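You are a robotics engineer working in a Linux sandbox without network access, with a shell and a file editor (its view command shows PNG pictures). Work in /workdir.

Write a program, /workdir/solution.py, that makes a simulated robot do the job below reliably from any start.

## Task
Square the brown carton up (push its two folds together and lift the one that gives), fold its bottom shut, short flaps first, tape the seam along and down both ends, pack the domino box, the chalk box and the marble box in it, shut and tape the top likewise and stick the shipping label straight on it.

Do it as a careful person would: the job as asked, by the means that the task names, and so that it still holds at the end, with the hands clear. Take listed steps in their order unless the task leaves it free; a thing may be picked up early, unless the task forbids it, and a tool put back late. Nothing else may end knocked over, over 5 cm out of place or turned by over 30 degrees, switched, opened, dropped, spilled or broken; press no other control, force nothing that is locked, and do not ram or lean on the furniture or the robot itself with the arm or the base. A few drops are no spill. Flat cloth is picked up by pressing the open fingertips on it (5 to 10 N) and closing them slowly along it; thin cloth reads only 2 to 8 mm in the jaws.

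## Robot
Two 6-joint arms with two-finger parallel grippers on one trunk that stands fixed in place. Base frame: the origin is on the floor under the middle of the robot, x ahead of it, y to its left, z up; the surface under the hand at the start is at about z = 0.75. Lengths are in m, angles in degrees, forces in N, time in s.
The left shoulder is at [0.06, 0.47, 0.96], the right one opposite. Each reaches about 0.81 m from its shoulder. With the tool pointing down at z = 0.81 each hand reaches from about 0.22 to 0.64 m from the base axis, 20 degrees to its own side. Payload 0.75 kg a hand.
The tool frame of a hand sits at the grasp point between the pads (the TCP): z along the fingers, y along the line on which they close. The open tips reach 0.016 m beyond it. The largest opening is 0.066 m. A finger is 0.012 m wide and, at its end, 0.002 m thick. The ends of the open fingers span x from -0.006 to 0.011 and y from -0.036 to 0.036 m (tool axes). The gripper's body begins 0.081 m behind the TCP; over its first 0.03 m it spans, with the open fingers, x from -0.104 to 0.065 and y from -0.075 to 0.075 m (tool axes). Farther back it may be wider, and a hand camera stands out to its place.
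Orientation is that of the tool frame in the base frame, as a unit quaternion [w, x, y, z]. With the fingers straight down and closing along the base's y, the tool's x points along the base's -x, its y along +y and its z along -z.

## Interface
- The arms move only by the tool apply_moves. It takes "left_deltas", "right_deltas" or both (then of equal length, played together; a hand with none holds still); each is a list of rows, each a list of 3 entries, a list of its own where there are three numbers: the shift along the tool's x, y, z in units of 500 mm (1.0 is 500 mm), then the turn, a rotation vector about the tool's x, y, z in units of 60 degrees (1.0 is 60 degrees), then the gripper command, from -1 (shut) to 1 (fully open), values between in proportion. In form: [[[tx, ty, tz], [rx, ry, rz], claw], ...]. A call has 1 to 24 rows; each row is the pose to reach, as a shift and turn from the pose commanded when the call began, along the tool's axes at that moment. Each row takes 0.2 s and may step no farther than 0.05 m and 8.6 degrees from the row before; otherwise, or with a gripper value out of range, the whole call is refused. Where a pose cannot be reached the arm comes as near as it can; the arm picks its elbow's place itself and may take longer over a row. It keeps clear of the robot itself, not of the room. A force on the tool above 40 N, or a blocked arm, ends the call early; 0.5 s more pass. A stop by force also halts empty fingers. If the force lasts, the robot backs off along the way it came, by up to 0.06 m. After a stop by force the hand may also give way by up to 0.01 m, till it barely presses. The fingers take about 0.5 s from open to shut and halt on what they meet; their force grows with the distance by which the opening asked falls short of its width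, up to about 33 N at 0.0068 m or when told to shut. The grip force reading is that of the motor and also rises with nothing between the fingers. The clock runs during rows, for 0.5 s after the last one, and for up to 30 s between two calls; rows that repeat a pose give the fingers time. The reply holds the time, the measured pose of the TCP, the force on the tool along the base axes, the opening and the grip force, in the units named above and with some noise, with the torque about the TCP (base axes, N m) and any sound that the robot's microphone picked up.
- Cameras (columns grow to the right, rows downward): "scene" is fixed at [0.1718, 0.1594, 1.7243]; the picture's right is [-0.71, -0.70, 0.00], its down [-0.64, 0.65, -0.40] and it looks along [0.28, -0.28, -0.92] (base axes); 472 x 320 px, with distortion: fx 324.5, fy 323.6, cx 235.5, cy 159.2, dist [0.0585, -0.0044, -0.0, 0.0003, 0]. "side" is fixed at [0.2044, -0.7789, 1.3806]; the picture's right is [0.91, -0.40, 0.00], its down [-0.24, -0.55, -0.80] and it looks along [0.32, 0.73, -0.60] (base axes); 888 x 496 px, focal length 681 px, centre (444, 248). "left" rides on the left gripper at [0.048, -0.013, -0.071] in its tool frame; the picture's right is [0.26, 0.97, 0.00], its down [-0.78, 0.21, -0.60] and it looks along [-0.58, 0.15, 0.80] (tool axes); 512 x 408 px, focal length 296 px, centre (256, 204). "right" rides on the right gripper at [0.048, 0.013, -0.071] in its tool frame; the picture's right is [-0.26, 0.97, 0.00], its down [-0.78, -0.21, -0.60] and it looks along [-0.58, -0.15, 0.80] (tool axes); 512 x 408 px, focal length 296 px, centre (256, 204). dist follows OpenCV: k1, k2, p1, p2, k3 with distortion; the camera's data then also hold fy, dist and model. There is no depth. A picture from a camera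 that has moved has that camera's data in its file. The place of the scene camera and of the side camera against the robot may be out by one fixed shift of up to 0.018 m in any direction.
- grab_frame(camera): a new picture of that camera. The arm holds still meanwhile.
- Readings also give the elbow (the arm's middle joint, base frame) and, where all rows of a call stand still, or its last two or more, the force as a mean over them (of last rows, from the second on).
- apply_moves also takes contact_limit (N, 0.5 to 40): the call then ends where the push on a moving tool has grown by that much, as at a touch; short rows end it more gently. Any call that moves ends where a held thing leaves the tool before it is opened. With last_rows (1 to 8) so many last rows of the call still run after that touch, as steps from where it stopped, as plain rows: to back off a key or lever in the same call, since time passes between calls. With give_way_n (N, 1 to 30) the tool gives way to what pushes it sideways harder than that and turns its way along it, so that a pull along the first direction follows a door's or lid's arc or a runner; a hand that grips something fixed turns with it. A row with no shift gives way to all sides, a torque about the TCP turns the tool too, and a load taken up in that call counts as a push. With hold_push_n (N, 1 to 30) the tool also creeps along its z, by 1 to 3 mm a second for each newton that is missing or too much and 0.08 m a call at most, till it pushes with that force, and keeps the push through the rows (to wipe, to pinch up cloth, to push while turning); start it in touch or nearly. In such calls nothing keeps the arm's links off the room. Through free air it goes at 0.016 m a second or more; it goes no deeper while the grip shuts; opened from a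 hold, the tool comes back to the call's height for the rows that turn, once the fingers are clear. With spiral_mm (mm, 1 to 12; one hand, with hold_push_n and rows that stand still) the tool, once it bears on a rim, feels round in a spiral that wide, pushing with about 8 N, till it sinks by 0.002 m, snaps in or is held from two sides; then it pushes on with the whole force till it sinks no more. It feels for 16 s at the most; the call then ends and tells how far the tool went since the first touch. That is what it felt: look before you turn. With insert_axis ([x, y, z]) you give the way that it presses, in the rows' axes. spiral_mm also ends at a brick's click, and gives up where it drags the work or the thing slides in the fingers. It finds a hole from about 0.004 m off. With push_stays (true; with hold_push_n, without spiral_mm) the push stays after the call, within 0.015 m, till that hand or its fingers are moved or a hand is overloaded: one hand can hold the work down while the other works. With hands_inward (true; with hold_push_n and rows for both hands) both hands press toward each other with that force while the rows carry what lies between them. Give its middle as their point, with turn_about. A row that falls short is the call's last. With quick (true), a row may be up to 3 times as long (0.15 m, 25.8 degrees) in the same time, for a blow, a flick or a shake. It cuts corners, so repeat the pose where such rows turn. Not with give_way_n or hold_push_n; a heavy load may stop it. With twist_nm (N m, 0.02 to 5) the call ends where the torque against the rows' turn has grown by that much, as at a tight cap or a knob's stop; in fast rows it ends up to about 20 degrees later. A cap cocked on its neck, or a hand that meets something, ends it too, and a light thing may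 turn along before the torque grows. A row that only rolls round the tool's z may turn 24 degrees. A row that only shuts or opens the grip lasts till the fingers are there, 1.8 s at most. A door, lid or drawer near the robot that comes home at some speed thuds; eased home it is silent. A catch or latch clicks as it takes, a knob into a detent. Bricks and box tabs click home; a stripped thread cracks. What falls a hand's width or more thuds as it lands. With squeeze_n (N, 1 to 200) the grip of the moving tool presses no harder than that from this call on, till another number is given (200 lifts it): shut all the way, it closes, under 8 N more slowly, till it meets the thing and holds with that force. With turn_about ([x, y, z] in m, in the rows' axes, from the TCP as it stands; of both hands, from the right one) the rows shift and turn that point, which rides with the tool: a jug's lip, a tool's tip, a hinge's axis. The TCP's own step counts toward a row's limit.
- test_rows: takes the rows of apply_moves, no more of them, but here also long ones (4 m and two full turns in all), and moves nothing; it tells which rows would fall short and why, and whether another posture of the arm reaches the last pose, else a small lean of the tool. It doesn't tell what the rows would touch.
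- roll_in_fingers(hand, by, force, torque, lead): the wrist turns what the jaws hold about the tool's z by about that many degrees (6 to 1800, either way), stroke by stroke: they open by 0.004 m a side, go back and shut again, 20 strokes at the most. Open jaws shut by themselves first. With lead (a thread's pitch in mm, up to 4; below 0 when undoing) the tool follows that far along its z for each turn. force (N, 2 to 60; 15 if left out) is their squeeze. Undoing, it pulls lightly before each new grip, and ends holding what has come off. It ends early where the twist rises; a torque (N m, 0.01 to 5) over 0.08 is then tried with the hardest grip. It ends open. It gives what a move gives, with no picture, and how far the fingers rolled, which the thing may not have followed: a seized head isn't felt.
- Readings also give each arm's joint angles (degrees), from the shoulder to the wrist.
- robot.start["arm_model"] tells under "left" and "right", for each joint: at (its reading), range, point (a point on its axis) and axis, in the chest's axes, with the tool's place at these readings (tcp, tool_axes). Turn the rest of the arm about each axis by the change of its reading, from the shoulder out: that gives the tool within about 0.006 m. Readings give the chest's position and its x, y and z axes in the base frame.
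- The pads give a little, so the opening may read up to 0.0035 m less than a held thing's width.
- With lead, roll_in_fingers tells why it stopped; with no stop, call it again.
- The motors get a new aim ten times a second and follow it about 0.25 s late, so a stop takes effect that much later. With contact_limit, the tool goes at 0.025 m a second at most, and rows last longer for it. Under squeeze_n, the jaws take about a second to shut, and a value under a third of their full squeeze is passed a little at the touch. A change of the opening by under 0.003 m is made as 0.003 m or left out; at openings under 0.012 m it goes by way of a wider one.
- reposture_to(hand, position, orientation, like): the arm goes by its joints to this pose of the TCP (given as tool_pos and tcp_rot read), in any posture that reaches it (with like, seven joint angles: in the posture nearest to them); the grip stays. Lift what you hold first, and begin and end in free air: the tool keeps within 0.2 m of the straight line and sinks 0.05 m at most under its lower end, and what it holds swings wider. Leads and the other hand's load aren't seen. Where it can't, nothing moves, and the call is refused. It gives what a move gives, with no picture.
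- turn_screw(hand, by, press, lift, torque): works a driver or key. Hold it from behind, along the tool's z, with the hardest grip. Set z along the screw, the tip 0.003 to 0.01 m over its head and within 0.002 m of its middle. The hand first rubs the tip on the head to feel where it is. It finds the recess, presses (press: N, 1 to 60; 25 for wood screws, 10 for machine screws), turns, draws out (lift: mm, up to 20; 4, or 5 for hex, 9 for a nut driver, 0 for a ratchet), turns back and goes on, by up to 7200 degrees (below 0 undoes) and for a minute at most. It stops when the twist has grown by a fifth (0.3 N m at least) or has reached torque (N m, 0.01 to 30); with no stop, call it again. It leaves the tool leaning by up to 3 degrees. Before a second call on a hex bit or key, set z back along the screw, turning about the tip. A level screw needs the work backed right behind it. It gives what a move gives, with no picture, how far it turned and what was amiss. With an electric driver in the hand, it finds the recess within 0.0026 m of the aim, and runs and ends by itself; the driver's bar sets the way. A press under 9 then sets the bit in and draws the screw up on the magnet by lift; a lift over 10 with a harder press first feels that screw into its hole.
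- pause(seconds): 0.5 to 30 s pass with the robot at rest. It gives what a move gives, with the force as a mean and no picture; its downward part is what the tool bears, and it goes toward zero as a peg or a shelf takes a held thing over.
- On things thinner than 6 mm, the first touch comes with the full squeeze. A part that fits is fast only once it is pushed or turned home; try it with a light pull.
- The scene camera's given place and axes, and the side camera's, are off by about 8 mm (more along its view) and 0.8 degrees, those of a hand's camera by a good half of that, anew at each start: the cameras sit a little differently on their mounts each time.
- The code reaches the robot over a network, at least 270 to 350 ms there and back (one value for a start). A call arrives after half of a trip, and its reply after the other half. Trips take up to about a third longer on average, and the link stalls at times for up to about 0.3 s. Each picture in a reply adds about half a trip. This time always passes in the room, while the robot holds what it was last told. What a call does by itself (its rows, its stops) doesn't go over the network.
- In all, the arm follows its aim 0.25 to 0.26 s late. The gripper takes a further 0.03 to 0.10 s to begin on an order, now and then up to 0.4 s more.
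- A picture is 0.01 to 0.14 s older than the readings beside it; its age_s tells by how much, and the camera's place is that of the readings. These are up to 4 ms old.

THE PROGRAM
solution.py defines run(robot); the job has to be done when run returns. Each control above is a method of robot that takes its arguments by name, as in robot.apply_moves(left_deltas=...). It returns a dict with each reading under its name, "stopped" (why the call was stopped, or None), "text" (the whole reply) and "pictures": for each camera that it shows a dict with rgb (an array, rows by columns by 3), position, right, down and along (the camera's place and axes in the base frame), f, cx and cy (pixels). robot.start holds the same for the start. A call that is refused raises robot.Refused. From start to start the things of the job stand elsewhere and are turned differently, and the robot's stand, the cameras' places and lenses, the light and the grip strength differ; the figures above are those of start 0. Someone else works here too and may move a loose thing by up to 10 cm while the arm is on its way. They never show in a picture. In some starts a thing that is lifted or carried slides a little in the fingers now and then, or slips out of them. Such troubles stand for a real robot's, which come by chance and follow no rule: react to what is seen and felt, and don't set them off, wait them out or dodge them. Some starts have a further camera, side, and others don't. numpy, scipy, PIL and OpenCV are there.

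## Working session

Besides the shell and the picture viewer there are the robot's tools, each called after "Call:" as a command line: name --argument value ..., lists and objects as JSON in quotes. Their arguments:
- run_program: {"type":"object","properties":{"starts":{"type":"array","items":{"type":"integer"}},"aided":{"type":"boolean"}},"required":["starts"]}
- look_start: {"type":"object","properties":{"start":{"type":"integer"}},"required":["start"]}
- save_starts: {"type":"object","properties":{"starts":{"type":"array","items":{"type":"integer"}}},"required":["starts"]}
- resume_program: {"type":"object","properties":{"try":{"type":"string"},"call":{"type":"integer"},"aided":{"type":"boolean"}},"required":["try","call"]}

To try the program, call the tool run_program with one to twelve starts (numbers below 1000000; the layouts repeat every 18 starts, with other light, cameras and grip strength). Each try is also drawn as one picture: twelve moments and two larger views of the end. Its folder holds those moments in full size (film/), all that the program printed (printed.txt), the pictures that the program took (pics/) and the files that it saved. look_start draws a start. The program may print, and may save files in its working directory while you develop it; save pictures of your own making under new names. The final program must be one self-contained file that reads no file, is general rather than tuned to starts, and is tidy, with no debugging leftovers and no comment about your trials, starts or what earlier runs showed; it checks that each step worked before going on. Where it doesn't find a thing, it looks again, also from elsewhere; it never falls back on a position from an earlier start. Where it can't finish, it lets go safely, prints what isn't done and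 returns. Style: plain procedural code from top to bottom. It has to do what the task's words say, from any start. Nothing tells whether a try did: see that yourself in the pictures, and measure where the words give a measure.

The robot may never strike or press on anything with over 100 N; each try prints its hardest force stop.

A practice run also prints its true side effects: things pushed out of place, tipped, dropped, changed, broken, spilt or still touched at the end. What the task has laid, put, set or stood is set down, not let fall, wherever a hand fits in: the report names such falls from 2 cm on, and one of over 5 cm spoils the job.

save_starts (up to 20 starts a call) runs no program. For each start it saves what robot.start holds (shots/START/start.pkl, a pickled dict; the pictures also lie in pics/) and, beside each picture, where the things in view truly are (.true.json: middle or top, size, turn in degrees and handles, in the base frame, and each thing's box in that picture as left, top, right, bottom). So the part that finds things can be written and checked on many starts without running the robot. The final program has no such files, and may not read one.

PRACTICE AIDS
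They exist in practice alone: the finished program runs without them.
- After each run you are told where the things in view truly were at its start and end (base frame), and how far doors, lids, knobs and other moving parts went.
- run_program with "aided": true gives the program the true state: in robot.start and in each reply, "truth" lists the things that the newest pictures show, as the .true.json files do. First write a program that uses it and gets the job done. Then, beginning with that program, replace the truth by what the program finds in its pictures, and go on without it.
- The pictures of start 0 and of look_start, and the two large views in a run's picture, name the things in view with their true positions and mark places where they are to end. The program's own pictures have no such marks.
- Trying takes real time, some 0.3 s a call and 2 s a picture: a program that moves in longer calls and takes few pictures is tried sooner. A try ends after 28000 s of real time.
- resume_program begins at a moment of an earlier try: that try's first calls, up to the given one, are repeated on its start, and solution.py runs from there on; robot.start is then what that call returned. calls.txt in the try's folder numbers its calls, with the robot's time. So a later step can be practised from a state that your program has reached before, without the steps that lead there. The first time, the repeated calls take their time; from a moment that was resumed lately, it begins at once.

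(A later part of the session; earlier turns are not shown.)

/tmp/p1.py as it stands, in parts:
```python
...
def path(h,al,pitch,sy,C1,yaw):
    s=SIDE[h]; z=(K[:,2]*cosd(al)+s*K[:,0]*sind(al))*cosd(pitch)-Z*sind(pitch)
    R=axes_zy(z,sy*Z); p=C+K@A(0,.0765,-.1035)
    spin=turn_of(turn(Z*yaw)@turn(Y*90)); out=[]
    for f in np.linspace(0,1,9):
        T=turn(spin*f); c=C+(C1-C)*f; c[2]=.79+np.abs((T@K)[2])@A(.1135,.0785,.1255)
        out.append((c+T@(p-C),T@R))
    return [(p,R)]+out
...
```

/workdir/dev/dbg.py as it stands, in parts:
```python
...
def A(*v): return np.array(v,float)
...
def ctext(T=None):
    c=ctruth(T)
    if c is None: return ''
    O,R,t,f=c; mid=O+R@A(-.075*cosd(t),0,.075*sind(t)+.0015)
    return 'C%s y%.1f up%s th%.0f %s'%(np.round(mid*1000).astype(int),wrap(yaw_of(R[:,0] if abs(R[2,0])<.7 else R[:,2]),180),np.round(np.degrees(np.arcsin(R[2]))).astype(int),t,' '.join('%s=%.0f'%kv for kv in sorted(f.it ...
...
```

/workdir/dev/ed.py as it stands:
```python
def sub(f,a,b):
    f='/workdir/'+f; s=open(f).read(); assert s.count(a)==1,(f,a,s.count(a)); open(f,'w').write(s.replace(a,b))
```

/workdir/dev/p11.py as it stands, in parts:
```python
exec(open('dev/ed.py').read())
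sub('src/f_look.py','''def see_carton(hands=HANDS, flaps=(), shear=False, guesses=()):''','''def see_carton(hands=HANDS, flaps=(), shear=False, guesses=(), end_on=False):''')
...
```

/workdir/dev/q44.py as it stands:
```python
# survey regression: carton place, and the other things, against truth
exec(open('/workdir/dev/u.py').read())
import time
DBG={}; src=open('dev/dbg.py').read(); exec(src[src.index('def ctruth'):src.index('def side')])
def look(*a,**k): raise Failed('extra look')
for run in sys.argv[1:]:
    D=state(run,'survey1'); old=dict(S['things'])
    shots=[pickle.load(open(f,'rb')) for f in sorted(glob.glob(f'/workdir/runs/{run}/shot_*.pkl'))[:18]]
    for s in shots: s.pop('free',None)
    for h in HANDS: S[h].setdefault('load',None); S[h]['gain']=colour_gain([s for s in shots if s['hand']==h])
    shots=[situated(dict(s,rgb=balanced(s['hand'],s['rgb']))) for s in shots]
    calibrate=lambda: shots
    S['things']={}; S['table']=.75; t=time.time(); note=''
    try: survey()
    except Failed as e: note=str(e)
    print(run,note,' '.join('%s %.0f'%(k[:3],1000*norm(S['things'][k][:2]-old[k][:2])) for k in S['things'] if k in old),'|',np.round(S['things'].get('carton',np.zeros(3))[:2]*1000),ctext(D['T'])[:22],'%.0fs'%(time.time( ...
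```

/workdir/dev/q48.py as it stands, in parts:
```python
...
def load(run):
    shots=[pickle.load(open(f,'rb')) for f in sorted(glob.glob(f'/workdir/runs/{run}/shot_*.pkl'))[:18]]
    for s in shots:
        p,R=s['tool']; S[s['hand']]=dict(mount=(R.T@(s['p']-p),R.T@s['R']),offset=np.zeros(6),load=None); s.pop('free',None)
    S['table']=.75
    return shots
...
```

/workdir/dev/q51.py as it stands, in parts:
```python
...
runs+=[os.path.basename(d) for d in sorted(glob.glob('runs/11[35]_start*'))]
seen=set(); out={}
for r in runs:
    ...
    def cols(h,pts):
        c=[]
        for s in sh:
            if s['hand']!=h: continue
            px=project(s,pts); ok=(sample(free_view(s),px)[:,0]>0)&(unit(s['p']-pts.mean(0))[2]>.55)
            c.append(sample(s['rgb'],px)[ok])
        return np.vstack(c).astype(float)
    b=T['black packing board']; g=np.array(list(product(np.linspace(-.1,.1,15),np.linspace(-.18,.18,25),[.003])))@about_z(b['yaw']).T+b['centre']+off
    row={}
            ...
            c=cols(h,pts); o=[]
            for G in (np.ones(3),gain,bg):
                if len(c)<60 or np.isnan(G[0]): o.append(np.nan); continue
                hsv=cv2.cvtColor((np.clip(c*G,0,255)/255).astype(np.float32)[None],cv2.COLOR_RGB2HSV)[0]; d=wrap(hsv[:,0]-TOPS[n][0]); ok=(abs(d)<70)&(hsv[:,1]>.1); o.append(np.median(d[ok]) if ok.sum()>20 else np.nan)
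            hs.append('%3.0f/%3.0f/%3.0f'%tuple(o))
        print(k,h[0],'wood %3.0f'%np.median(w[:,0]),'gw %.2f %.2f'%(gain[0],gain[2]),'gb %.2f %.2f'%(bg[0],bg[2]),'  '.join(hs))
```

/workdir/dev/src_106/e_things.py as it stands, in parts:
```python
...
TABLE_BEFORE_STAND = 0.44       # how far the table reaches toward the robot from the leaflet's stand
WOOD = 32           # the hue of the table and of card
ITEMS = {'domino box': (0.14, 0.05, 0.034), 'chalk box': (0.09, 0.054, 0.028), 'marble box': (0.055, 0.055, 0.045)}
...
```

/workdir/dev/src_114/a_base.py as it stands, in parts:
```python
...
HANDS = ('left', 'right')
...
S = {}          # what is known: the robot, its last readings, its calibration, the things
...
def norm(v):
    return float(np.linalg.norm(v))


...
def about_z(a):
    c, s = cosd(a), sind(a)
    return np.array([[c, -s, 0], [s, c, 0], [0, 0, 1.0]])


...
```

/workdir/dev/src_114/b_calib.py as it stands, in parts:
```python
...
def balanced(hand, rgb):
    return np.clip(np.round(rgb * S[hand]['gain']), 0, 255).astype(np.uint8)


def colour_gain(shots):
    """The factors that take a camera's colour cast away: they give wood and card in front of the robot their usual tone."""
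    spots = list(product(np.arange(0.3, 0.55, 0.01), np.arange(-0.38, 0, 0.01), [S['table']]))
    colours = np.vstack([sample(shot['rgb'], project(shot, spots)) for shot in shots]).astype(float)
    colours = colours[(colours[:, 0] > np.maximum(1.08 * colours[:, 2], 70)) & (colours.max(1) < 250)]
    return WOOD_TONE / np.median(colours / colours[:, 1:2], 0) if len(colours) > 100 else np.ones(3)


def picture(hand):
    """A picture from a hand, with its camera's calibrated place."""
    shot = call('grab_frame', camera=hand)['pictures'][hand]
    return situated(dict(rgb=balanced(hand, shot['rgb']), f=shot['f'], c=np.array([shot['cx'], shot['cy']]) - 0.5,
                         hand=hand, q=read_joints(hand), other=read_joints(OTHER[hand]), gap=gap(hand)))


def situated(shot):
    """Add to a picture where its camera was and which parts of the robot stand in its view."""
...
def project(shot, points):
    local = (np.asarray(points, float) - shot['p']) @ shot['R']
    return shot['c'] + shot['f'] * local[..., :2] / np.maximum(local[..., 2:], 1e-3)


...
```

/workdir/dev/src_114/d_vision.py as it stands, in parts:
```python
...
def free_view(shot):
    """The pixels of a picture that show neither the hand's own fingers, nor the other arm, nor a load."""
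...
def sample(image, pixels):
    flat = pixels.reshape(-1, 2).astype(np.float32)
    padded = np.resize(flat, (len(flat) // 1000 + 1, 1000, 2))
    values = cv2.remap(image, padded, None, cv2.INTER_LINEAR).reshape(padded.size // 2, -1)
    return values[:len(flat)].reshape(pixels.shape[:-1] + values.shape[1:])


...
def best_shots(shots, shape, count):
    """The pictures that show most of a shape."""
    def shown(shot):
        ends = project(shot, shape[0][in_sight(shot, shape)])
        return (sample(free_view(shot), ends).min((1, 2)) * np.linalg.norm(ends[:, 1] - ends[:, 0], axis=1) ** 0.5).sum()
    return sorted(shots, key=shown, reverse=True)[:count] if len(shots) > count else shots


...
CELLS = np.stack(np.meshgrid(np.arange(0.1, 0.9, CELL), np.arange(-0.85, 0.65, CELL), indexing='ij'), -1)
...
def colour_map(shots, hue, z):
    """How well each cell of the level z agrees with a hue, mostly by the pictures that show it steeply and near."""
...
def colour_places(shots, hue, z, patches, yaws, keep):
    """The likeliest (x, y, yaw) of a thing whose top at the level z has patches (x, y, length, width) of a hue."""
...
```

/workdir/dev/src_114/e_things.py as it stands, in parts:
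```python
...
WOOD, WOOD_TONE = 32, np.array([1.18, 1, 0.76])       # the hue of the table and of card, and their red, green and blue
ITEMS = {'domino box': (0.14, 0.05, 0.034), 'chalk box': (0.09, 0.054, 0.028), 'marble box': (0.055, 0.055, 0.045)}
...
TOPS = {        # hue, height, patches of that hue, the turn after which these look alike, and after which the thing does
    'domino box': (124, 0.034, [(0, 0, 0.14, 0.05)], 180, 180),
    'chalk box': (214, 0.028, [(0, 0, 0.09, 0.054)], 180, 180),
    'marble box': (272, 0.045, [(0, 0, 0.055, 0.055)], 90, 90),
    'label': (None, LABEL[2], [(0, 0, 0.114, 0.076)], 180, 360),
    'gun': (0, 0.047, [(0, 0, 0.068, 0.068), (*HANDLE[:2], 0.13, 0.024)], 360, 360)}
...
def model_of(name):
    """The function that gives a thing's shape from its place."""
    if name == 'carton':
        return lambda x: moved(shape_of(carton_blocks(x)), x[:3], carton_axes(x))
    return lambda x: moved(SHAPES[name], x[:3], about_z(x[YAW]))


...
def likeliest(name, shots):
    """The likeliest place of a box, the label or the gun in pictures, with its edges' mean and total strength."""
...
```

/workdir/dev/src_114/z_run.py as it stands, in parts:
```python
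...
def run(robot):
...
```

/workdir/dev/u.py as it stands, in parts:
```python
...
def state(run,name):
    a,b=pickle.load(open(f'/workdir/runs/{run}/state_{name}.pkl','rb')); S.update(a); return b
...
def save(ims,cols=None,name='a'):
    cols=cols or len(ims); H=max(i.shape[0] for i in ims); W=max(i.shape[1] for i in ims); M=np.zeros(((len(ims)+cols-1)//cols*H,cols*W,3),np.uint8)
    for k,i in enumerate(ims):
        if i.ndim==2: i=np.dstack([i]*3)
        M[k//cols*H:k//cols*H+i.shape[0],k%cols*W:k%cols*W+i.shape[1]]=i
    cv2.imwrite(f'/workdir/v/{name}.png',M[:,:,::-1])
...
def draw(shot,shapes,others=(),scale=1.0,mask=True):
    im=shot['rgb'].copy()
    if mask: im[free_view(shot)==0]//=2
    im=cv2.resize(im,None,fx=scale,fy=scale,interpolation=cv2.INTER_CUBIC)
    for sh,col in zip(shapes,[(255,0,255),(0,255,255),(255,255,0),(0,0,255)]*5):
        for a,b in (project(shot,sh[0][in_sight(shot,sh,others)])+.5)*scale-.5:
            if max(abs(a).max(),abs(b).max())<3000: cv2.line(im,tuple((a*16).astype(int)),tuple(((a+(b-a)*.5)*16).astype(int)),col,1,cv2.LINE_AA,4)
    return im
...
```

```bash
cd /workdir && python - <<'EOF'
s=open('dev/q51.py').read()
s=s.replace("    b=T['black packing board'];","    d=T['domino box']; T.setdefault('black packing board',dict(yaw=d['yaw']+3,centre=np.array(d['centre'])+about_z(d['yaw'])@A(-.042,.114,-.02)))\n    if any(n not in T for n in ITEMS): continue\n    b=T['black packing board'];")
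s=s.replace("        print(k,h[0]","        if k>13: print(k,h[0]")
open('dev/q51.py','w').write(s)
EOF
python dev/q51.py 2>&1 | awk '{split($NF,a,"/"); print}' | tr -s ' ' | sed 's/wood //; s/\/ /\//g' | paste - - | cut -c1-150
```

```text
14 l 218 gw 1.04 0.97 gb 1.03 0.96 9/2/1 -3/-3/-4 -2/8/7	14 r 203 gw 0.98 1.00 gb 0.98 0.99 -2/0/-1 -1/-2/-2 11/8/9
15 l 211 gw 1.04 0.99 gb 1.03 0.98 9/2/1 1/2/2 -2/5/6	15 r 236 gw 0.98 1.02 gb 0.97 1.02 -4/0/1 -1/-0/-0 nan/nan/nan
16 l 213 gw 1.04 0.98 gb 1.04 0.96 9/2/-1 0/1/-0 -4/4/7	16 r 202 gw 1.02 1.00 gb 1.02 0.99 2/1/-0 -1/-0/-1 nan/nan/nan
17 l 183 gw 1.01 0.97 gb 1.03 0.95 9/5/1 -0/-2/-2 -4/-0/6	17 r 198 gw 0.97 1.00 gb 0.98 0.98 1/4/1 -1/-2/-3 6/2/6
20 l 187 gw 1.02 1.01 gb 1.01 1.00 3/2/2 0/2/1 2/3/4	20 r 199 gw 0.99 1.03 gb 0.98 1.03 -3/2/2 -1/0/-0 10/5/4
22 l 209 gw 1.09 0.92 gb 1.06 0.93 22/-4/2 -2/-3/-4 -13/14/7	22 r 244 gw 0.96 1.03 gb 0.94 1.02 -7/-1/1 -1/-1/-2 17/8/5
23 l 241 gw 1.06 0.97 gb 1.02 0.98 6/-5/2 -14/-15/-15 7/32/15	23 r 225 gw 0.97 1.04 gb 0.94 1.04 -9/-1/1 -2/-0/-1 17/7/4
24 l 201 gw 1.02 1.00 gb 1.02 0.98 7/5/3 1/1/1 -0/3/5	24 r 170 gw 0.92 1.06 gb nan nan nan/nan/nan nan/nan/nan nan/nan/nan
25 l 201 gw 1.00 1.05 gb 0.97 1.05 -8/-1/4 -0/4/2 10/3/-3	25 r 210 gw 1.01 1.04 gb 0.98 1.05 -5/-1/1 -1/1/1 11/7/3
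29 l 227 gw 1.08 0.96 gb 1.04 0.98 10/-10/3 -5/-5/-5 -5/20/6	29 r 216 gw 1.02 1.01 gb 1.00 1.01 -0/-1/1 -4/-2/-3 8/10/7
30 l 217 gw 1.05 0.96 gb 1.03 0.96 11/-1/1 -1/-2/-3 -2/11/7	30 r 217 gw 1.03 0.99 gb 1.02 0.98 3/-1/-0 -2/-1/-2 4/9/8
31 l 171 gw 0.99 1.01 gb 0.99 1.00 1/2/2 0/0/-0 5/3/3	31 r 202 gw 1.01 0.98 gb 1.01 0.98 3/1/1 -0/-1/-1 2/5/5
36 l 230 gw 1.04 0.99 gb 1.01 0.99 4/-2/2 -3/-3/-4 3/12/5	36 r 203 gw 1.04 0.99 gb 1.02 0.99 4/-1/0 -3/-3/-3 3/10/8
37 l 196 gw 1.01 0.98 gb 0.98 0.98 1/-3/0 2/2/-0 6/10/5	37 r 252 gw 0.98 1.00 gb 0.97 1.00 nan/nan/nan -1/-2/-2 nan/nan/nan
40 l 213 gw 1.00 0.98 gb 1.01 0.96 7/3/0 2/0/-0 1/4/8	40 r 166 gw 1.00 0.98 gb 1.03 0.96 5/3/0 1/-0/-0 -2/1/6
42 l 209 gw 0.98 1.02 gb 0.98 1.01 1/6/4 0/1/0 10/2/5	42 r 198 gw 1.02 0.98 gb 1.03 0.97 nan/nan/nan nan/nan/nan nan/nan/nan
43 l 199 gw 1.06 0.98 gb 1.05 0.97 10/2/2 -2/-1/-2 -4/9/9	43 r 221 gw 1.04 0.96 gb 1.02 0.96 5/0/1 -2/-3/-4 1/10/9
44 l 242 gw 1.02 1.00 gb 0.99 1.00 2/1/3 -2/-1/-2 6/8/5	44 r 208 gw 1.05 1.02 gb 1.02 1.02 1/-3/1 -3/-0/-1 nan/nan/nan
45 l 191 gw 1.04 0.94 gb 1.03 0.94 11/-2/-1 2/0/-0 -5/9/7	45 r 225 gw 1.03 0.96 gb 1.00 0.98 nan/nan/nan -2/-3/-3 6/15/8
46 l 219 gw 1.01 1.00 gb 0.99 1.00 3/2/4 1/2/1 4/5/2	46 r 251 gw 0.97 1.02 gb 0.96 1.02 -6/1/1 -0/-0/-0 nan/nan/nan
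47 l 191 gw 1.02 1.00 gb 1.01 0.99 4/1/2 0/1/-0 1/6/5	47 r 187 gw 0.99 1.00 gb 0.98 1.00 -0/1/1 0/-0/-1 6/4/3
49 l 187 gw 0.99 1.02 gb 1.00 1.00 1/4/1 1/1/1 4/-0/4	49 r 189 gw 0.95 1.04 gb 0.96 1.03 -4/3/2 -1/-0/-0 12/2/3
53 l 212 gw 0.98 1.03 gb 0.97 1.02 -7/0/0 1/2/0 13/6/5	53 r 222 gw 1.01 1.02 gb 0.99 1.02 -2/-1/1 -3/-1/-2 10/10/7
54 l 189 gw 0.99 1.01 gb 0.99 1.00 0/2/2 1/1/1 6/4/4	54 r 203 gw 0.99 0.99 gb 0.99 0.99 0/0/0 1/0/-0 7/6/6
55 l 196 gw 0.96 1.02 gb 0.98 1.00 -4/5/-1 2/2/1 7/-0/5	55 r 169 gw 1.01 0.99 gb 1.02 0.97 nan/nan/nan -0/-1/-1 nan/nan/nan
56 l 188 gw 1.01 1.00 gb 1.02 0.99 5/4/2 0/1/0 1/4/6	56 r 189 gw 1.04 0.95 gb 1.05 0.94 10/2/-0 1/-1/-1 -5/4/6
57 l 220 gw 0.98 1.01 gb 0.98 1.00 -0/4/1 2/2/1 8/3/5	57 r 170 gw 0.97 1.02 gb 0.98 1.01 -4/2/-0 3/2/2 nan/nan/nan
59 l 219 gw 1.08 0.91 gb 1.03 0.95 13/-12/3 -4/-8/-7 -5/35/10	59 r 201 gw 1.07 0.93 gb 1.06 0.93 12/0/1 -2/-3/-4 -6/7/5
60 l 177 gw 1.00 1.03 gb 1.02 1.01 1/4/1 -0/2/1 3/1/5	60 r 207 gw 0.96 1.06 gb nan nan nan/nan/nan nan/nan/nan nan/nan/nan
62 l 222 gw 1.03 0.99 gb 1.00 1.01 2/-2/3 -2/-1/-2 8/14/7	62 r 224 gw 1.05 0.98 gb 1.03 0.99 2/-4/-1 -3/-2/-2 nan/nan/nan
63 l 187 gw 0.94 1.06 gb 0.93 1.05 -15/3/3 5/4/3 20/-1/-2	63 r 190 gw 0.96 1.04 gb 0.94 1.04 nan/nan/nan -0/0/-0 15/5/4
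64 l 215 gw 1.06 1.00 gb 1.02 1.01 4/-4/3 -2/1/-0 1/11/4	64 r 216 gw 1.05 1.01 gb 1.02 1.02 0/-5/1 -3/-1/-1 nan/nan/nan
65 l 212 gw 1.00 0.99 gb 1.00 0.99 4/3/2 1/1/1 1/2/2	65 r 181 gw 0.98 1.00 gb 1.00 0.99 1/4/0 1/0/0 4/1/5
71 l 200 gw 0.98 1.05 gb 0.98 1.03 -3/7/3 -1/1/-0 8/-3/0	71 r 161 gw 0.99 1.06 gb 1.00 1.04 -1/6/3 -2/1/0 7/0/4
77 l 198 gw 1.07 0.97 gb 0.99 1.04 -3/-16/5 -6/-5/-3 9/31/-1	77 r 212 gw 0.99 1.04 gb 0.95 1.05 -9/-4/2 -5/-3/-3 16/10/3
82 l 197 gw 1.02 0.99 gb 0.98 0.99 2/-2/2 -0/-0/-2 9/13/7	82 r 209 gw 1.07 0.95 gb 1.04 0.96 8/-6/-2 -1/-2/-2 nan/nan/nan
85 l 176 gw 1.19 0.94 gb 1.14 0.94 24/-5/2 -4/-2/-3 -26/12/1	85 r 204 gw 1.03 1.02 gb 0.98 1.02 -2/-3/2 -1/1/-0 10/12/4
72 l 202 gw 1.02 0.98 gb 1.00 0.97 8/2/3 -0/-0/-2 1/7/5	72 r 211 gw 1.06 0.97 gb 1.04 0.97 7/1/1 -2/-1/-2 -1/8/7
73 l 197 gw 1.06 1.01 gb 1.03 1.01 3/-5/2 -0/4/3 2/10/4	73 r 203 gw 1.00 1.04 gb 0.96 1.06 -11/-6/0 -3/-0/-0 nan/nan/nan
74 l 194 gw 0.99 0.99 gb 0.99 0.98 2/2/1 2/1/1 4/3/4	74 r 188 gw 1.01 1.00 gb 1.01 1.00 1/1/0 -1/-1/-1 4/5/5
75 l 202 gw 1.03 0.97 gb 1.02 0.96 11/2/2 2/1/0 -3/6/6	75 r 200 gw 0.98 1.01 gb 0.98 1.00 -2/-0/-1 0/1/0 nan/nan/nan
76 l 225 gw 1.01 1.04 gb 0.97 1.04 -8/-4/2 -2/1/-2 12/8/0	76 r 205 gw 0.99 1.06 gb 0.96 1.04 -11/-3/-1 -3/0/-2 16/6/4
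89 l 210 gw 0.96 1.10 gb 0.93 1.09 -16/1/3 -3/1/-1 27/3/-1	89 r 218 gw 1.00 1.07 gb 0.96 1.07 -9/0/4 -4/-1/-2 17/8/3
95 l 230 gw 1.05 0.96 gb 1.01 0.98 6/-3/2 -5/-5/-6 -1/15/5	95 r 189 gw 1.01 1.01 gb 1.01 1.00 1/1/-0 -1/-0/-1 2/2/3
107 l 180 gw 1.01 0.98 gb 1.04 0.96 7/5/-1 1/1/0 -3/-0/8	107 r 182 gw 1.08 0.95 gb 1.12 0.92 15/5/1 -2/-2/-3 -10/2/9
113 l 254 gw 1.04 0.95 gb 0.97 1.03 -3/-22/7 -6/-9/-7 14/41/3	113 r 222 gw 1.01 1.01 gb 0.98 1.02 -2/-2/2 -4/-2/-3 8/9/2
80 l 189 gw 0.99 1.00 gb 1.00 0.99 2/3/0 3/2/2 3/3/5	80 r 215 gw 1.00 0.97 gb 1.00 0.96 3/-1/-2 1/-0/-0 nan/nan/nan
83 l 205 gw 1.06 0.95 gb 1.04 0.94 13/0/1 -1/-2/-3 -5/10/8	83 r 195 gw 1.00 0.99 gb 0.99 0.98 1/0/0 -1/-1/-2 5/6/6
92 l 212 gw 0.99 1.02 gb 1.00 1.01 -1/3/1 1/2/2 5/1/3	92 r 164 gw 0.95 1.03 gb 0.97 1.01 -4/3/0 0/0/0 11/1/4
96 l 209 gw 0.94 1.06 gb 0.93 1.04 -7/5/5 2/2/0 21/3/3	96 r 214 gw 0.97 1.04 gb 0.96 1.03 nan/nan/nan nan/nan/nan nan/nan/nan
```

```bash
cd /workdir && python - <<'EOF'
s=open('dev/q51.py').read()
s=s.replace("seen=set(); out={}","""seen=set(); out=[]
def grey_gain(shots):
    spots = np.array(list(product(np.arange(0.3, 0.58, 0.006), np.arange(0, 0.42, 0.006), [S['table']])))
    colours = np.vstack([sample(shot['rgb'], project(shot, spots)) * sample(free_view(shot), project(shot, spots)) for shot in shots]).astype(float)
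    colours = colours[(colours.max(1) < np.minimum(1.35 * colours.min(1), 200)) & (colours.min(1) > 35)]
    return 1 / np.median(colours / colours[:, 1:2], 0), len(colours)""")
s=s.replace("        w=cols(","        ng,cnt=grey_gain([s for s in sh if s['hand']==h])\n        w=cols(")
s=s.replace("for G in (np.ones(3),gain,bg)","for G in (gain,bg,ng)")
s=s.replace("hs.append('%3.0f/%3.0f/%3.0f'%tuple(o))","hs+=o")
s=s[:s.index("        if k>13")]+"        out.append([k,h=='left',cnt,*(ng-bg)[[0,2]],*hs])\n"
s+="""o=np.array(out); print('count',np.percentile(o[:,2],[0,5,50])); print(o[np.argsort(-np.nan_to_num(np.abs(o[:,3:5]).max(1)))[:6],:5]); print(np.nanmin(o[:,5:],0).reshape(3,3),np.nanmax(o[:,5:],0).reshape(3,3),np.nanmedian(o[:,5:],0).reshape(3,3),sep='\\n'); print(o[np.argsort(o[:,2])[:4],:5])
"""
open('dev/q52.py','w').write(s)
EOF
python dev/q52.py 2>&1 | tail -30; grep -n "WOOD" src/*.py
```

```text
count [3838.  4191.7 6010. ]
[[    5.         1.     10208.        -0.0084     0.0216]
 [   45.         0.      6020.         0.        -0.0148]
 [   59.         1.     10118.        -0.0089     0.0138]
 [    9.         0.      6171.         0.012     -0.013 ]
 [  113.         1.      8957.        -0.0048     0.0117]
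 [   47.         1.     10098.        -0.0099     0.0114]]
[[-21.5883  -1.7427  -2.9131]
 [-15.1196 -15.3904 -14.745 ]
 [ -2.7883  -2.9853  -3.5635]]
[[ 6.6551  7.0486 10.302 ]
 [ 4.1888  3.4461  3.6047]
 [41.336  15.1141 12.2627]]
[[ 0.5354  1.2091  1.4272]
 [-0.1256 -0.6918 -0.6653]
 [ 5.811   5.0312  4.5865]]
[[  23.        0.     3838.        0.0005    0.0017]
 [  77.        0.     3910.        0.0004    0.0015]
 [  80.        0.     4061.        0.        0.0004]
 [   8.        0.     4161.       -0.0083    0.0003]]
src/b_calib.py:41:    return WOOD_TONE / np.median(colours / colours[:, 1:2], 0) if len(colours) > 100 else np.ones(3)
src/e_things.py:7:WOOD, WOOD_TONE = 32, np.array([1.18, 1, 0.76])       # the hue of the table and of card, and their red, green and blue
src/f_look.py:83:    bare = (colour_map(shots, WOOD, S['table']) > 0.4) & (CELLS[..., 0] > S['things']['stand'][0] - TABLE_BEFORE_STAND)
src/j_tape.py:43:    return coloured(shot, WOOD) * (cv2.cvtColor(shot['rgb'], cv2.COLOR_RGB2HSV)[..., 1] > 100)
```

```bash
cd /workdir && python - <<'EOF'
exec(open('dev/ed.py').read())
s=open('src/b_calib.py').read()
a=s.index('def colour_gain'); b=s.index('def picture')
s=s[:a]+'''def colour_gain(shots):
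    """The factors that take a camera's colour cast away: they make the dark board on the robot's left plain grey."""
    spots = list(product(np.arange(0.3, 0.58, 0.006), np.arange(0, 0.42, 0.006), [S['table']]))
    colours = np.vstack([sample(shot['rgb'] * free_view(shot)[..., None], project(shot, spots)) for shot in shots]).astype(float)
    colours = colours[(colours.max(1) < np.minimum(1.35 * colours.min(1), 200)) & (colours.min(1) > 35)]
    return 1 / np.median(colours / colours[:, 1:2], 0) if len(colours) > 200 else np.ones(3)


'''+s[b:]
open('src/b_calib.py','w').write(s)
sub('src/e_things.py','WOOD, WOOD_TONE = 32, np.array([1.18, 1, 0.76])       # the hue of the table and of card, and their red, green and blue','WOOD = 32           # the hue of the table and of card')
sub('src/e_things.py',"'marble box': (272,","'marble box': (277,")
EOF
cat src/j_tape.py
```

```text
# ---------------------------------------------------------------- taping

GRIP = np.array([-0.083, -0.0255, 0.022])       # where the lying gun is gripped
NOSE = np.array([0.104, -0.067, 0])             # the corner on which it is tipped up
GUN_MIDDLE = np.array([-0.01, -0.017, 0.029])
GUN_WAY = np.array([(-10, -12, 115, 90, 55, 130), (-5, -12, 115, 90, 20, 90), (0, -12, 90, 45, 16, 45), (0, -12, 74, 0, 16, 0),
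                    (0, -12, 106, 0, -16, 0), (0, -12, 95, -85, -40, 88.0)])        # turns the wrist over, the gun on edge
GUN_LEAN = 8        # the hand leans on the handle so that its camera sees the handle's end
ROLL_FACE = np.array([0.0015, 0.003, 0.052])
GUN_EDGES = np.concatenate([        # what that camera sees of the held gun: the roll, the handle, its foot and the plate
    ring_edges(ROLL_FACE, 0.0556, 16, 165, 230), ring_edges(ROLL_FACE, 0.0392, 8, 165, 230),
    ring_edges((0.0017, 0.0029, 0.048), 0.0382, 7, 165, 225),
    line_edges((-0.0604, -0.0147, 0.0185), (-0.063, -0.0126, 0.0368), (-0.0692, -0.0138, 0.0407), (-0.1095, -0.0149, 0.0422), piece=0.005),
    line_edges((-0.1095, -0.0149, 0.0422), (-0.186, -0.0146, 0.042), piece=0.01),
    line_edges((-0.095, -0.0352, 0.03), (-0.178, -0.0353, 0.031), piece=0.01),
    line_edges((-0.191, -0.018, 0.0422), (-0.191, -0.033, 0.0418), piece=0.004),
    line_edges((-0.0575, -0.0138, 0.013), (-0.0575, -0.035, 0.013), piece=0.005),
    line_edges((-0.035, -0.0419, 0.0045), (-0.076, -0.0378, 0.0043), piece=0.005)])
END, TOP = LONG + CARD + 0.012, HIGH + 0.014       # the roller's middle on an end wall and on the top


def gun_axes(tilt, t):
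    """The axes of the upright gun whose nose points down and by `tilt` toward t, the way that it tapes."""
    return axes_zx(np.cross(Z, t), t * sind(tilt) - Z * cosd(tilt))


def gun_in_hand(x):
    """The gun's place in the right hand when its handle is shifted by x[:3] and turned by x[3:] in the jaws."""
    R = turn(x[3:]) @ np.diag([1.0, -1, -1])
    return x[:3] - R @ GRIP, R


def hold_gun(x):
    """Note how the gun sits in the right hand."""
    p, R = gun_in_hand(x)
    S['right'].update(seat=x, held=(p, R), point=p + R @ ROLLER, load=p + SHAPES['gun'][0][::3, 0] @ R.T)


def amber(shot):
    """How well each pixel agrees with the tape's colour, which is deeper than the card's."""
    return coloured(shot, WOOD) * (cv2.cvtColor(shot['rgb'], cv2.COLOR_RGB2HSV)[..., 1] > 100)


def see_gun():
    """See how far the hanging gun has slid and swung in the jaws since it was last seen."""
    def model(x, edges=GUN_EDGES):
        at, axes = gun_in_hand(x)
        return moved((edges, []), p + R @ at, R @ axes)

    def off_colour(x):
        radii = np.repeat((0.046, 0.053, 0.059, 0.066), 16)
        pixels = project(shot, model(x, ROLL_FACE + radii[:, None] * ([heading(a) for a in range(165, 229, 4)] * 4))[0])
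        return np.abs(sample(tape, pixels)[:, 0] - (radii < 0.0556)) @ sample(free_view(shot), pixels)[:, 0]

    check(gap('right') > 0.015, 'the gun has slipped out of the hand')
    shot = dict(still_picture('right'), masks=[])
    p, R = shot['tool']
    tape = amber(shot)
    fits = [refine([shot], model, S['right']['seat'] + (slide, 0, deep, -1.5, -swung, 0), (0.0004, 0.0001, 0.0003, 0.2, 0.3, 0.15),
                   blurs=(4, 2.5, 1.6, 1)) for slide, deep, swung in product((-0.003, 0.003, 0.009), (-0.003, 0.001), (-1, 2, 5, 8))]
    x = max(fits, key=lambda fit: fit[2] - 1.5 * off_colour(fit[0]))[0]
    hold_gun(np.array([x[0] + 0.002, 0, x[2] + 0.002, 0, x[4], 0]))
    S['right']['shut'] = gap('right')


def see_roller():
    """See from the left hand, which holds the seam, how far the tape on the gun's roller is to one side. Make up for that."""
    (_, t, w), (p, R), shot = seam(), pose('right'), still_picture('left')
    line = np.arange(-90, 91) / 1000
    pixels = project(shot, p + R @ S['right']['point'] + t * 0.012 + line[:, None, None] * w + np.outer(np.arange(0, 0.021, 0.004), Z))
    seen = sample(free_view(dict(shot, masks=shot['masks'][:2])), pixels)
    profile = ((sample(amber(shot), pixels) - 0.4) * seen).mean((1, 2))
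    score = np.correlate(profile, np.r_[-np.ones(12), np.full(49, 0.5), -np.ones(12)], 'same') - 30 * np.abs(line)
    if score.max() > 8:
        hold_gun(S['right']['seat'] + np.r_[R.T @ w * line[np.argmax(score)], 0, 0, 0])
    S['roller'] = line[np.argmax(score)], score.max()


def with_gun(spot, point, axes):
    """The right hand's pose that brings a spot of the gun to a point."""
    p, R = S['right']['held']
    return (*placed(point, axes @ R.T, p + R @ spot), -1.0)


def tipping(x, roll, swing):
    """The right hand's poses from the gun lying at x to the gun in the air. It is too heavy to be lifted level."""
    flat, t = about_z(x[YAW]), heading(x[YAW] + 180 - swing)
    first, last, nose = flat @ turn(X * roll), gun_axes(-62, t), x[:3] + flat @ NOSE
    poses = [with_gun(GRIP, x[:3] + flat @ GRIP, first)]
    for _, axes in between((nose, first), (nose, last), 16):
        poses.append(with_gun(NOSE, nose + Z * 0.01 * np.sqrt(1 - axes[2, 2] ** 2), axes))
    return poses + between(poses[-1], with_gun(NOSE, nose + Z * 0.15, gun_axes(-72, t)), 6)


def take_gun():
    """Pick the gun up and bring it over the table's far side. Gives where it lay and how it was taken."""
    def poses_of(option):
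        poses = tipping(S['things']['gun'], *option)
        return [backed(poses[0], 0.1, 0.05)] + poses[::2]

    gripped = np.r_[np.zeros(4), GUN_LEAN, 0]
    options = [(abs(roll) / 20 + abs(swing - 30) / 60, (roll, swing)) for roll in (0, 6, 11) for swing in (0, 15, 30, 45, 60)]
    lay = []
    for _ in range(4):
        S['right']['held'] = gun_in_hand(gripped)
        option = reach_for('gun', 'right', lambda: options, poses_of)
        move(right=poses_of(option)[0])
        x = S['things'].pop('gun')
        poses = tipping(x, *option)
        lay.append((x, option))
        move(right=(*poses[0][:2], claw(0.05)), step=0.02, hold=1)
        set_grip('right', -1, hold=4, squeeze_n=200)
        hold_gun(gripped)
        S['right']['squeeze'] = max(S['read']['right_grasp_force'], 15)
        if 0.015 < gap('right') < 0.028 and carry('right', poses[1:17]):
            S['right']['weight'] = Z * 4.5, S['right']['held'][1] @ (GUN_MIDDLE - GRIP)
            if carry('right', poses[17:]):
                way = [S['right']['aim'], *(GUN_WAY if S['right']['aim'][4] > 0 else GUN_WAY[-1:])]
                swing_joints('right', way[1:])
                return (*lay[0], way)
        empty('right')
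        set_grip('right', claw(0.05))
        move(right=backed(aim('right'), 0.08, 0.05))
        S['things']['gun'] = x
        find('gun')
    raise Failed('the gun cannot be picked up')


def put_gun_back(x, option, way):
    swing_joints('right', way[::-1])
    poses = tipping(x, *option)[::-1]
    follow(right=poses[:7])
    empty('right')
    follow(right=poses[7:], hold=1)
    set_grip('right', claw(0.05), hold=3)
    S['things']['gun'] = x
    move(right=backed(poses[-1], 0.1, 0.05))


def rolling(near, up, tilt, push=0 * Z):
    """The right hand's pose with the gun's roller at this place from the carton's middle.

    A push across the gun prises the jaws apart and swings it to the left, and a trailing gun hangs to the right;
    the hand makes up for all that."""
    middle, t, w = seam()
    roller, (lift, bearing) = middle + t * near + w * (S['aside'] + 0.003 * (-50 < tilt < -20)) + Z * up, S['right']['weight']
    p, R, grip = with_gun(ROLLER, roller, gun_axes(tilt, t))
    strain = (np.cross(roller - p, push) + np.cross(R @ bearing, lift)) @ w / S['right']['squeeze']
    twist = np.sign(strain) * np.interp(abs(strain), (0.02, 0.028, 0.035, 0.058), (0, 3, 8, 25))
    return p - w * 0.0003 * max(twist, 0), turn(w * twist) @ R, grip, push


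def roll_to(near, up, tilt, push, step):
    """Roll to a place. The jaws' opening tells how far the gun has twisted in them; if that keeps the roller off, roll on."""
    middle, t, w = seam()
    target, way = rolling(near, up, tilt, push), unit(np.cross(w, push))
    for _ in range(3):
        move(right=target, step=step, hold=1)
        p, R = pose('right')
        twist = 3500 * (gap('right') - S['right']['shut']) * np.sign(push @ (t - Z / 2))
        miss = (middle + t * near + Z * up - p - turn(-w * twist) @ R @ S['right']['point']) @ way
        if abs(miss) < 0.017:
            return
        target = (target[0] + way * np.clip(0.7 * miss, -0.03, 0.03), *target[1:])


def roll_tape(first, last, push):
    """Roll between two places with a growing push, and again harder till tape is heard to come off. Gives the last push."""
    for harder in (1, 1.22, 1.45):
        roll_to(*first, push * harder, 0.004)
        S['heard'] = ''
        roll_to(*last, push * harder * 1.16, 0.006)
        if 'rip' in S['heard'].rpartition('snap')[2]:
            return push * harder * 1.16
    return None


def end_push():
    """The roller's push on the far end: enough for the tape to take, and little enough for the jaws."""
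    return seam()[1] * np.clip(0.19 * S['right']['squeeze'], 4, 4.8)


def start_tape():
    """Roll the tape up the far end and lead it over the corner. It takes only on the seam's line; False if it does not."""
    swing_joints('right', [inverse('right', *rolling(-END + 0.04, 0.13, 10)[:2], near=GUN_WAY[-1])])
    for _ in range(2):
        see_gun()
        move(right=rolling(-END + 0.04, TOP + 0.04, 14), hold=1)
        see_roller()
        move(right=rolling(-END - 0.022, TOP + 0.03, 14), step=0.02)
        move(right=rolling(-END - 0.014, -0.006, 14), step=0.02, hold=1)
        push = roll_tape((-END, -0.006, 14), (-END, 0.034, 14), end_push())
        if push is not None:
            move(right=rolling(-END, TOP - 0.014, 14, push * 1.04), step=0.006)
            move(right=rolling(-END - 0.004, TOP + 0.022, 14), step=0.008, hold=1)
            see_gun()
            move(right=rolling(-END, TOP + 0.024, 8), step=0.008)
            move(right=rolling(-END + 0.032, TOP + 0.016, -10), step=0.012, hold=1)
            see_roller()
            move(right=rolling(-END + 0.032, TOP + 0.012, -10), step=0.004)
            move(right=rolling(-END + 0.032, TOP, -10, -Z * 7.5), step=0.004, hold=1)
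            longer = pose('right')[0][2] - aim('right')[0][2]
            hold_gun(S['right']['seat'] + np.eye(6)[0] * longer * (longer > 0.007))
            return True
        move(right=rolling(-END - 0.02, TOP + 0.05, 14), step=0.008)
    return False


def cut_tape():
    """Lead the tape round the near corner, roll down that end and tip the gun till its blade cuts."""
    roll_to(END, TOP, -40, S['right']['push'], 0.005)
    move(right=rolling(END + 0.008, TOP + 0.004, -43), step=0.008)
    move(right=rolling(END + 0.018, TOP, -54), step=0.012)
    move(right=rolling(END + 0.014, TOP - 0.036, -54), step=0.008, hold=1)
    push = roll_tape((END, TOP - 0.035, -54), (END, -0.008, -54), -end_push())
    S['heard'] = ''
    for tilt in (-48, -42, -36, -30, -24):
        if push is not None and 'snap' not in S['heard']:
            move(right=rolling(END, -0.008, tilt, push * 0.9), step=0.008, hold=1)
    move(right=rolling(END + 0.04, 0, -30), step=0.008, hold=1)
    move(right=rolling(END + 0.02, 0.12, -25))


def lay_tape():
    """Roll the tape up the far end, along the seam and down the near end. The left hand lets go once the tape holds."""
    _, t, w = seam()
    if not start_tape() or roll_tape((-END + 0.032, TOP, -10), (-0.025, TOP, -18), -Z * 7.5) is None:
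        return shift('right', Z * 0.1)
    lift_off('left', Z * 0.05 + w * 0.06 + t * 0.02)
    try:
        press('left', [pressing(0, 0.06, R) for R in from_left((9, 20, 32, -5), (49, 57))])
    except Failed:
        shift('right', Z * 0.1)
    else:
        roll_tape((-0.025, TOP, -18), (END - 0.028, TOP, -35), -Z * 7.5)
        cut_tape()
    lift_off('left', Z * 0.1 + w * 0.1)
    park('left')


def tape_shown(shots, points, normal):
    """How much deeper the colour is at points of the seam's line, on both its sides, than on the card beside them."""
    spots = points[:, None, None] + np.outer((-0.052, -0.044, -0.007, 0.007, 0.044, 0.052), seam()[2])[:, None]
    best = np.full(len(points), -np.inf)
    for shot in shots:
        level, pixels = np.log(cv2.blur(shot['rgb'], (3, 3)).astype(np.float32) + 10), project(shot, spots[:, :, 0])
        depth = sample(level[..., 0] - level[..., 2], pixels)[..., 0]
        seen = sample(free_view(shot), pixels).min((1, 2)) * (unit(shot['p'] - points.mean(0)) @ normal > 0.25)
        best = np.maximum(best, np.where(seen > 0, depth[:, 2:4].min(1) - np.median(depth[:, [0, 1, 4, 5]], 1), -np.inf))
    return best


def taped():
    """Whether the tape lies on all of the seam and down both ends."""
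    shots = see_carton()
    middle, t, w = seam()
    shown = []
    for hand, out in (('left', t), ('right', -t)):
        points = middle + out * (LONG + CARD) + np.outer((0.022, 0.03, 0.038), Z)
        shots.append(look(hand, np.vstack([points - w * 0.06, points + w * 0.06]), 0.25, 50, out))
        shown.append(tape_shown(shots, points, out))
    shown.append(tape_shown(shots, middle + Z * (HIGH + 0.002) + np.outer(np.linspace(-0.1, 0.1, 21), t), Z))
    return (np.concatenate(shown) > 0.12).all()


def tape_seam():
    """Tape the seam of the flaps that the left hand holds down, and again where the tape does not show all along."""
    for S['aside'] in (0, 0, -0.005, 0.005):
        if not S['left']['push'].any():
            hold_seam()
        see_carton(['right'])
        taken = take_gun()
        try:
            lay_tape()
        finally:
            put_gun_back(*taken)
        if not S['left']['push'].any() and taped():
            return
    raise Failed('the tape does not lie along all of the seam')


def close_end():
    """Fold the carton's upper end shut and tape it."""
    shut_flaps()
    tape_seam()
```

```bash
cd /workdir && python - <<'EOF'
s=open('dev/q44.py').read()
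s=s.replace("D=state(run,'survey1'); old=dict(S['things'])","D=state(run,'survey1' if os.path.exists(f'/workdir/runs/{run}/state_survey1.pkl') else 'failed'); old=dict(S['things']); ob=S['bare']")
s=s.replace("    print(run,note,' '.join('%s %.0f'%(k[:3],1000*norm(S['things'][k][:2]-old[k][:2])) for k in S['things'] if k in old),'|',np.round(S['things'].get('carton',np.zeros(3))[:2]*1000),ctext(D['T'])[:22],'%.0fs'%(time.time()-t),flush=True)",
"""    reg=(CELLS[...,0]>S['things']['stand'][0]-.42)&(CELLS[...,0]<.55)&(abs(CELLS[...,1]+.15)<.25)
    print(run[4:],note,' '.join('%s %.0f'%(k[:3],1000*norm(S['things'][k][:2]-old[k][:2])) for k in S['things'] if k in old and norm(S['things'][k][:2]-old[k][:2])>.002),'bare %d>%d'%((ob[reg]>.005).mean()*100,(S['bare'][reg]>.005).mean()*100),end='; ',flush=True)""")
open('dev/q53.py','w').write(s)
EOF
R="$(cat dev/surveys.txt | tr '\n' ' ') 113_start72 113_start73 113_start74 113_start75 113_start76 113_start89 113_start95 115_start113 115_start107 115_start80 115_start83 115_start92 115_start96"; set -- $R; echo $#; timeout 570 python dev/q53.py ${@:1:30} > /tmp/d1.txt 2>&1 & cd /workdir; R="$(cat dev/surveys.txt | tr '\n' ' ') 113_start72 113_start73 113_start74 113_start75 113_start76 113_start89 113_start95 115_start113 115_start107 115_start80 115_start83 115_start92 115_start96"; set -- $R; timeout 570 python dev/q53.py ${@:31:30} > /tmp/d2.txt 2>&1; wait; cat /tmp/d1.txt /tmp/d2.txt | sed 's/start//g'
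```

```text
60
0   bare 90>90; 1   bare 80>80; 3   bare 88>88; 5  lab 3 bare 78>78; 8   bare 87>87; 9   bare 87>86; 10  sta 90 bare 95>95; 11   bare 82>82; 12   bare 89>89; 13   bare 79>79; 14   bare 89>89; 15  car 5 bare 92>92; 16   bare 93>93; 17  gun 2 bare 77>77; 20   bare 87>87; 22  sta 4 bare 90>90; 23  gun 2 sta 6 car 3 bare 78>78; 24   bare 90>90; 25   bare 87>87; 29  car 3 bare 81>82; 30  car 2 bare 89>89; 31  sta 7 bare 79>79; 36   bare 90>90; 37   bare 75>72; 40   bare 90>90; 42  sta 4 car 3 bare 90>90; 43   bare 87>87; 44   bare 86>87; 45   bare 87>87; 46  car 2 bare 96>95; 47   bare 82>82; 49   bare 79>79; 53   bare 77>77; 54   bare 90>90; 55   bare 79>79; 56   bare 87>87; 57   bare 88>88; 59 extra look gun 3 bare 78>78; 60   bare 90>90; 62  sta 3 bare 87>87; 63   bare 87>87; 64  sta 138 bare 95>95; 65   bare 82>82; 71  car 159 bare 77>77; 77  gun 2 sta 8 car 5 bare 78>78; 82   bare 95>95; 85  sta 9 bare 79>79; 72   bare 90>90; 73   bare 80>80; 74  sta 5 bare 87>87; 75   bare 88>88; 76  car 2 bare 91>90; 89   bare 77>77; 95  lab 2 gun 2 car 4 bare 78>78; 113 extra look  bare 79>77; 107   bare 77>77; 80   bare 87>87; 83   bare 82>82; 92   bare 87>87; 96   bare 90>90; 
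```

```bash
cd /workdir && sed -i "s/    print(run,note,/    print(run,note,list(S['things']),np.round(S['things']['stand'],3),/" dev/q44.py && sed -i "s/D=state(run,'survey1');/D=state(run,'survey1' if os.path.exists(f'\/workdir\/runs\/{run}\/state_survey1.pkl') else 'failed');/" dev/q44.py && python dev/q44.py 095_start10 101_start46 107_start64 107_start82 107_start71 101_start59 115_start113 2>&1 | cut -c1-260
```

```text
095_start10  ['domino box', 'chalk box', 'marble box', 'label', 'gun', 'stand', 'carton'] [ 0.732 -0.173  0.753 -3.19 ] dom 0 cha 0 mar 0 lab 0 gun 0 sta 90 car 2 | [ 433. -154.] C[ 426 -152  756] y72. 13s
101_start46  ['domino box', 'chalk box', 'marble box', 'label', 'gun', 'stand', 'carton'] [ 0.731 -0.173  0.754 -3.285] dom 0 cha 0 mar 0 lab 0 gun 0 sta 1 car 2 | [ 429. -153.] C[ 426 -152  756] y72. 12s
107_start64  ['domino box', 'chalk box', 'marble box', 'label', 'gun', 'stand', 'carton'] [ 0.729 -0.173  0.755 -2.233] dom 0 cha 0 mar 0 lab 1 gun 0 sta 138 car 0 | [ 431. -155.] C[ 426 -152  756] y72. 11s
107_start82  ['domino box', 'chalk box', 'marble box', 'label', 'gun', 'stand', 'carton'] [ 0.731 -0.173  0.754 -3.136] dom 0 cha 0 mar 0 lab 1 gun 0 sta 1 car 0 | [ 431. -154.] C[ 426 -152  756] y72. 11s
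107_start71  ['domino box', 'chalk box', 'marble box', 'label', 'gun', 'stand', 'carton'] [ 0.612 -0.261  0.75   1.388] dom 0 cha 1 mar 0 lab 1 gun 0 sta 0 car 159 | [ 341. -274.] C[ 345 -271  756] y-83 11s
101_start59 extra look ['domino box', 'chalk box', 'marble box', 'gun', 'stand', 'carton'] [ 0.749 -0.311  0.753  4.468] dom 0 cha 0 mar 0 gun 3 sta 1 car 0 | [ 525. -233.] C[ 532 -236  756] y-60 12s
115_start113 extra look ['domino box', 'chalk box', 'marble box', 'stand', 'carton'] [ 0.757 -0.312  0.752  4.077] dom 0 cha 0 sta 0 car 0 | [ 523. -232.] C[ 532 -236  756] y-60 12s
```

```bash
cd /workdir && cat > dev/q54.py <<'EOF'
exec(open('/workdir/dev/u.py').read())
ims=[]
for run in ('101_start59','115_start113'):
    D=state(run,'survey1' if os.path.exists(f'/workdir/runs/{run}/state_survey1.pkl') else 'failed')
    shots=[pickle.load(open(f,'rb')) for f in sorted(glob.glob(f'/workdir/runs/{run}/shot_*.pkl'))[:18]]
    for s in shots: s.pop('free',None)
    for h in HANDS: S[h].setdefault('load',None); S[h]['gain']=colour_gain([s for s in shots if s['hand']==h])
    shots=[situated(dict(s,rgb=balanced(s['hand'],s['rgb']))) for s in shots]
    for n in ('label','gun'): S['things'].pop(n,None)
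    for n in TOPS: print(run,n,likeliest(n,shots))
    print(colour_places(shots,None,S['table']+.081,TOPS['label'][2],range(0,180,10),3))
    m=model_of('label')(A(.635,.098,S['table']+.008,6.7))
    ims+=[draw(s,[m],scale=.8) for s in best_shots(shots,m,3)]+[(colour_map(shots,None,S['table']+.081)[::-1,::-1]*255).astype(np.uint8)]
save(ims,4)
EOF
python dev/q54.py
```

```text
101_start59 domino box (array([ 0.4219,  0.073 ,  0.7586, 93.5124]), 2.694289036656445, 533.0824372689831)
101_start59 chalk box (array([  0.5135,   0.059 ,   0.7594, 100.6787]), 2.7071016932057814, 404.20672919648325)
101_start59 marble box (array([ 0.506 ,  0.1681,  0.7593, 13.8646]), 2.5988912375900592, 341.51542142190306)
101_start59 label (array([  0.633 ,   0.0969,   0.7587, 366.4745]), 2.014941470967748, 111.81848753186773)
101_start59 gun (array([  0.5614,  -0.6329,   0.7579, 332.4468]), 1.8559669353868093, 180.6626672371531)
[(np.float64(0.8600000000000007), np.float64(0.06200000000000083), 90), (np.float64(0.3560000000000002), np.float64(0.3340000000000011), 80), (np.float64(0.6440000000000005), np.float64(0.08600000000000085), 160)]
115_start113 domino box (array([ 0.4235,  0.0719,  0.7577, 93.5964]), 2.604491615616792, 511.48589416104835)
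115_start113 chalk box (array([  0.5154,   0.0574,   0.7585, 100.6172]), 2.6730835797438144, 408.52520490805125)
115_start113 marble box (array([ 0.5079,  0.1675,  0.7581, 14.7664]), 2.602242770118769, 359.1031245426806)
115_start113 label (array([  0.8536,   0.0567,   0.7444, 310.9474]), 1.4982715353225575, 67.51509157328364)
115_start113 gun (array([  0.5607,  -0.6324,   0.7579, 367.9248]), 2.4749197529671227, 222.89700840034004)
[(np.float64(0.8640000000000007), np.float64(0.07000000000000084), 100), (np.float64(0.3720000000000002), np.float64(0.32600000000000107), 100), (np.float64(0.6240000000000004), np.float64(0.07800000000000085), 100)]
```

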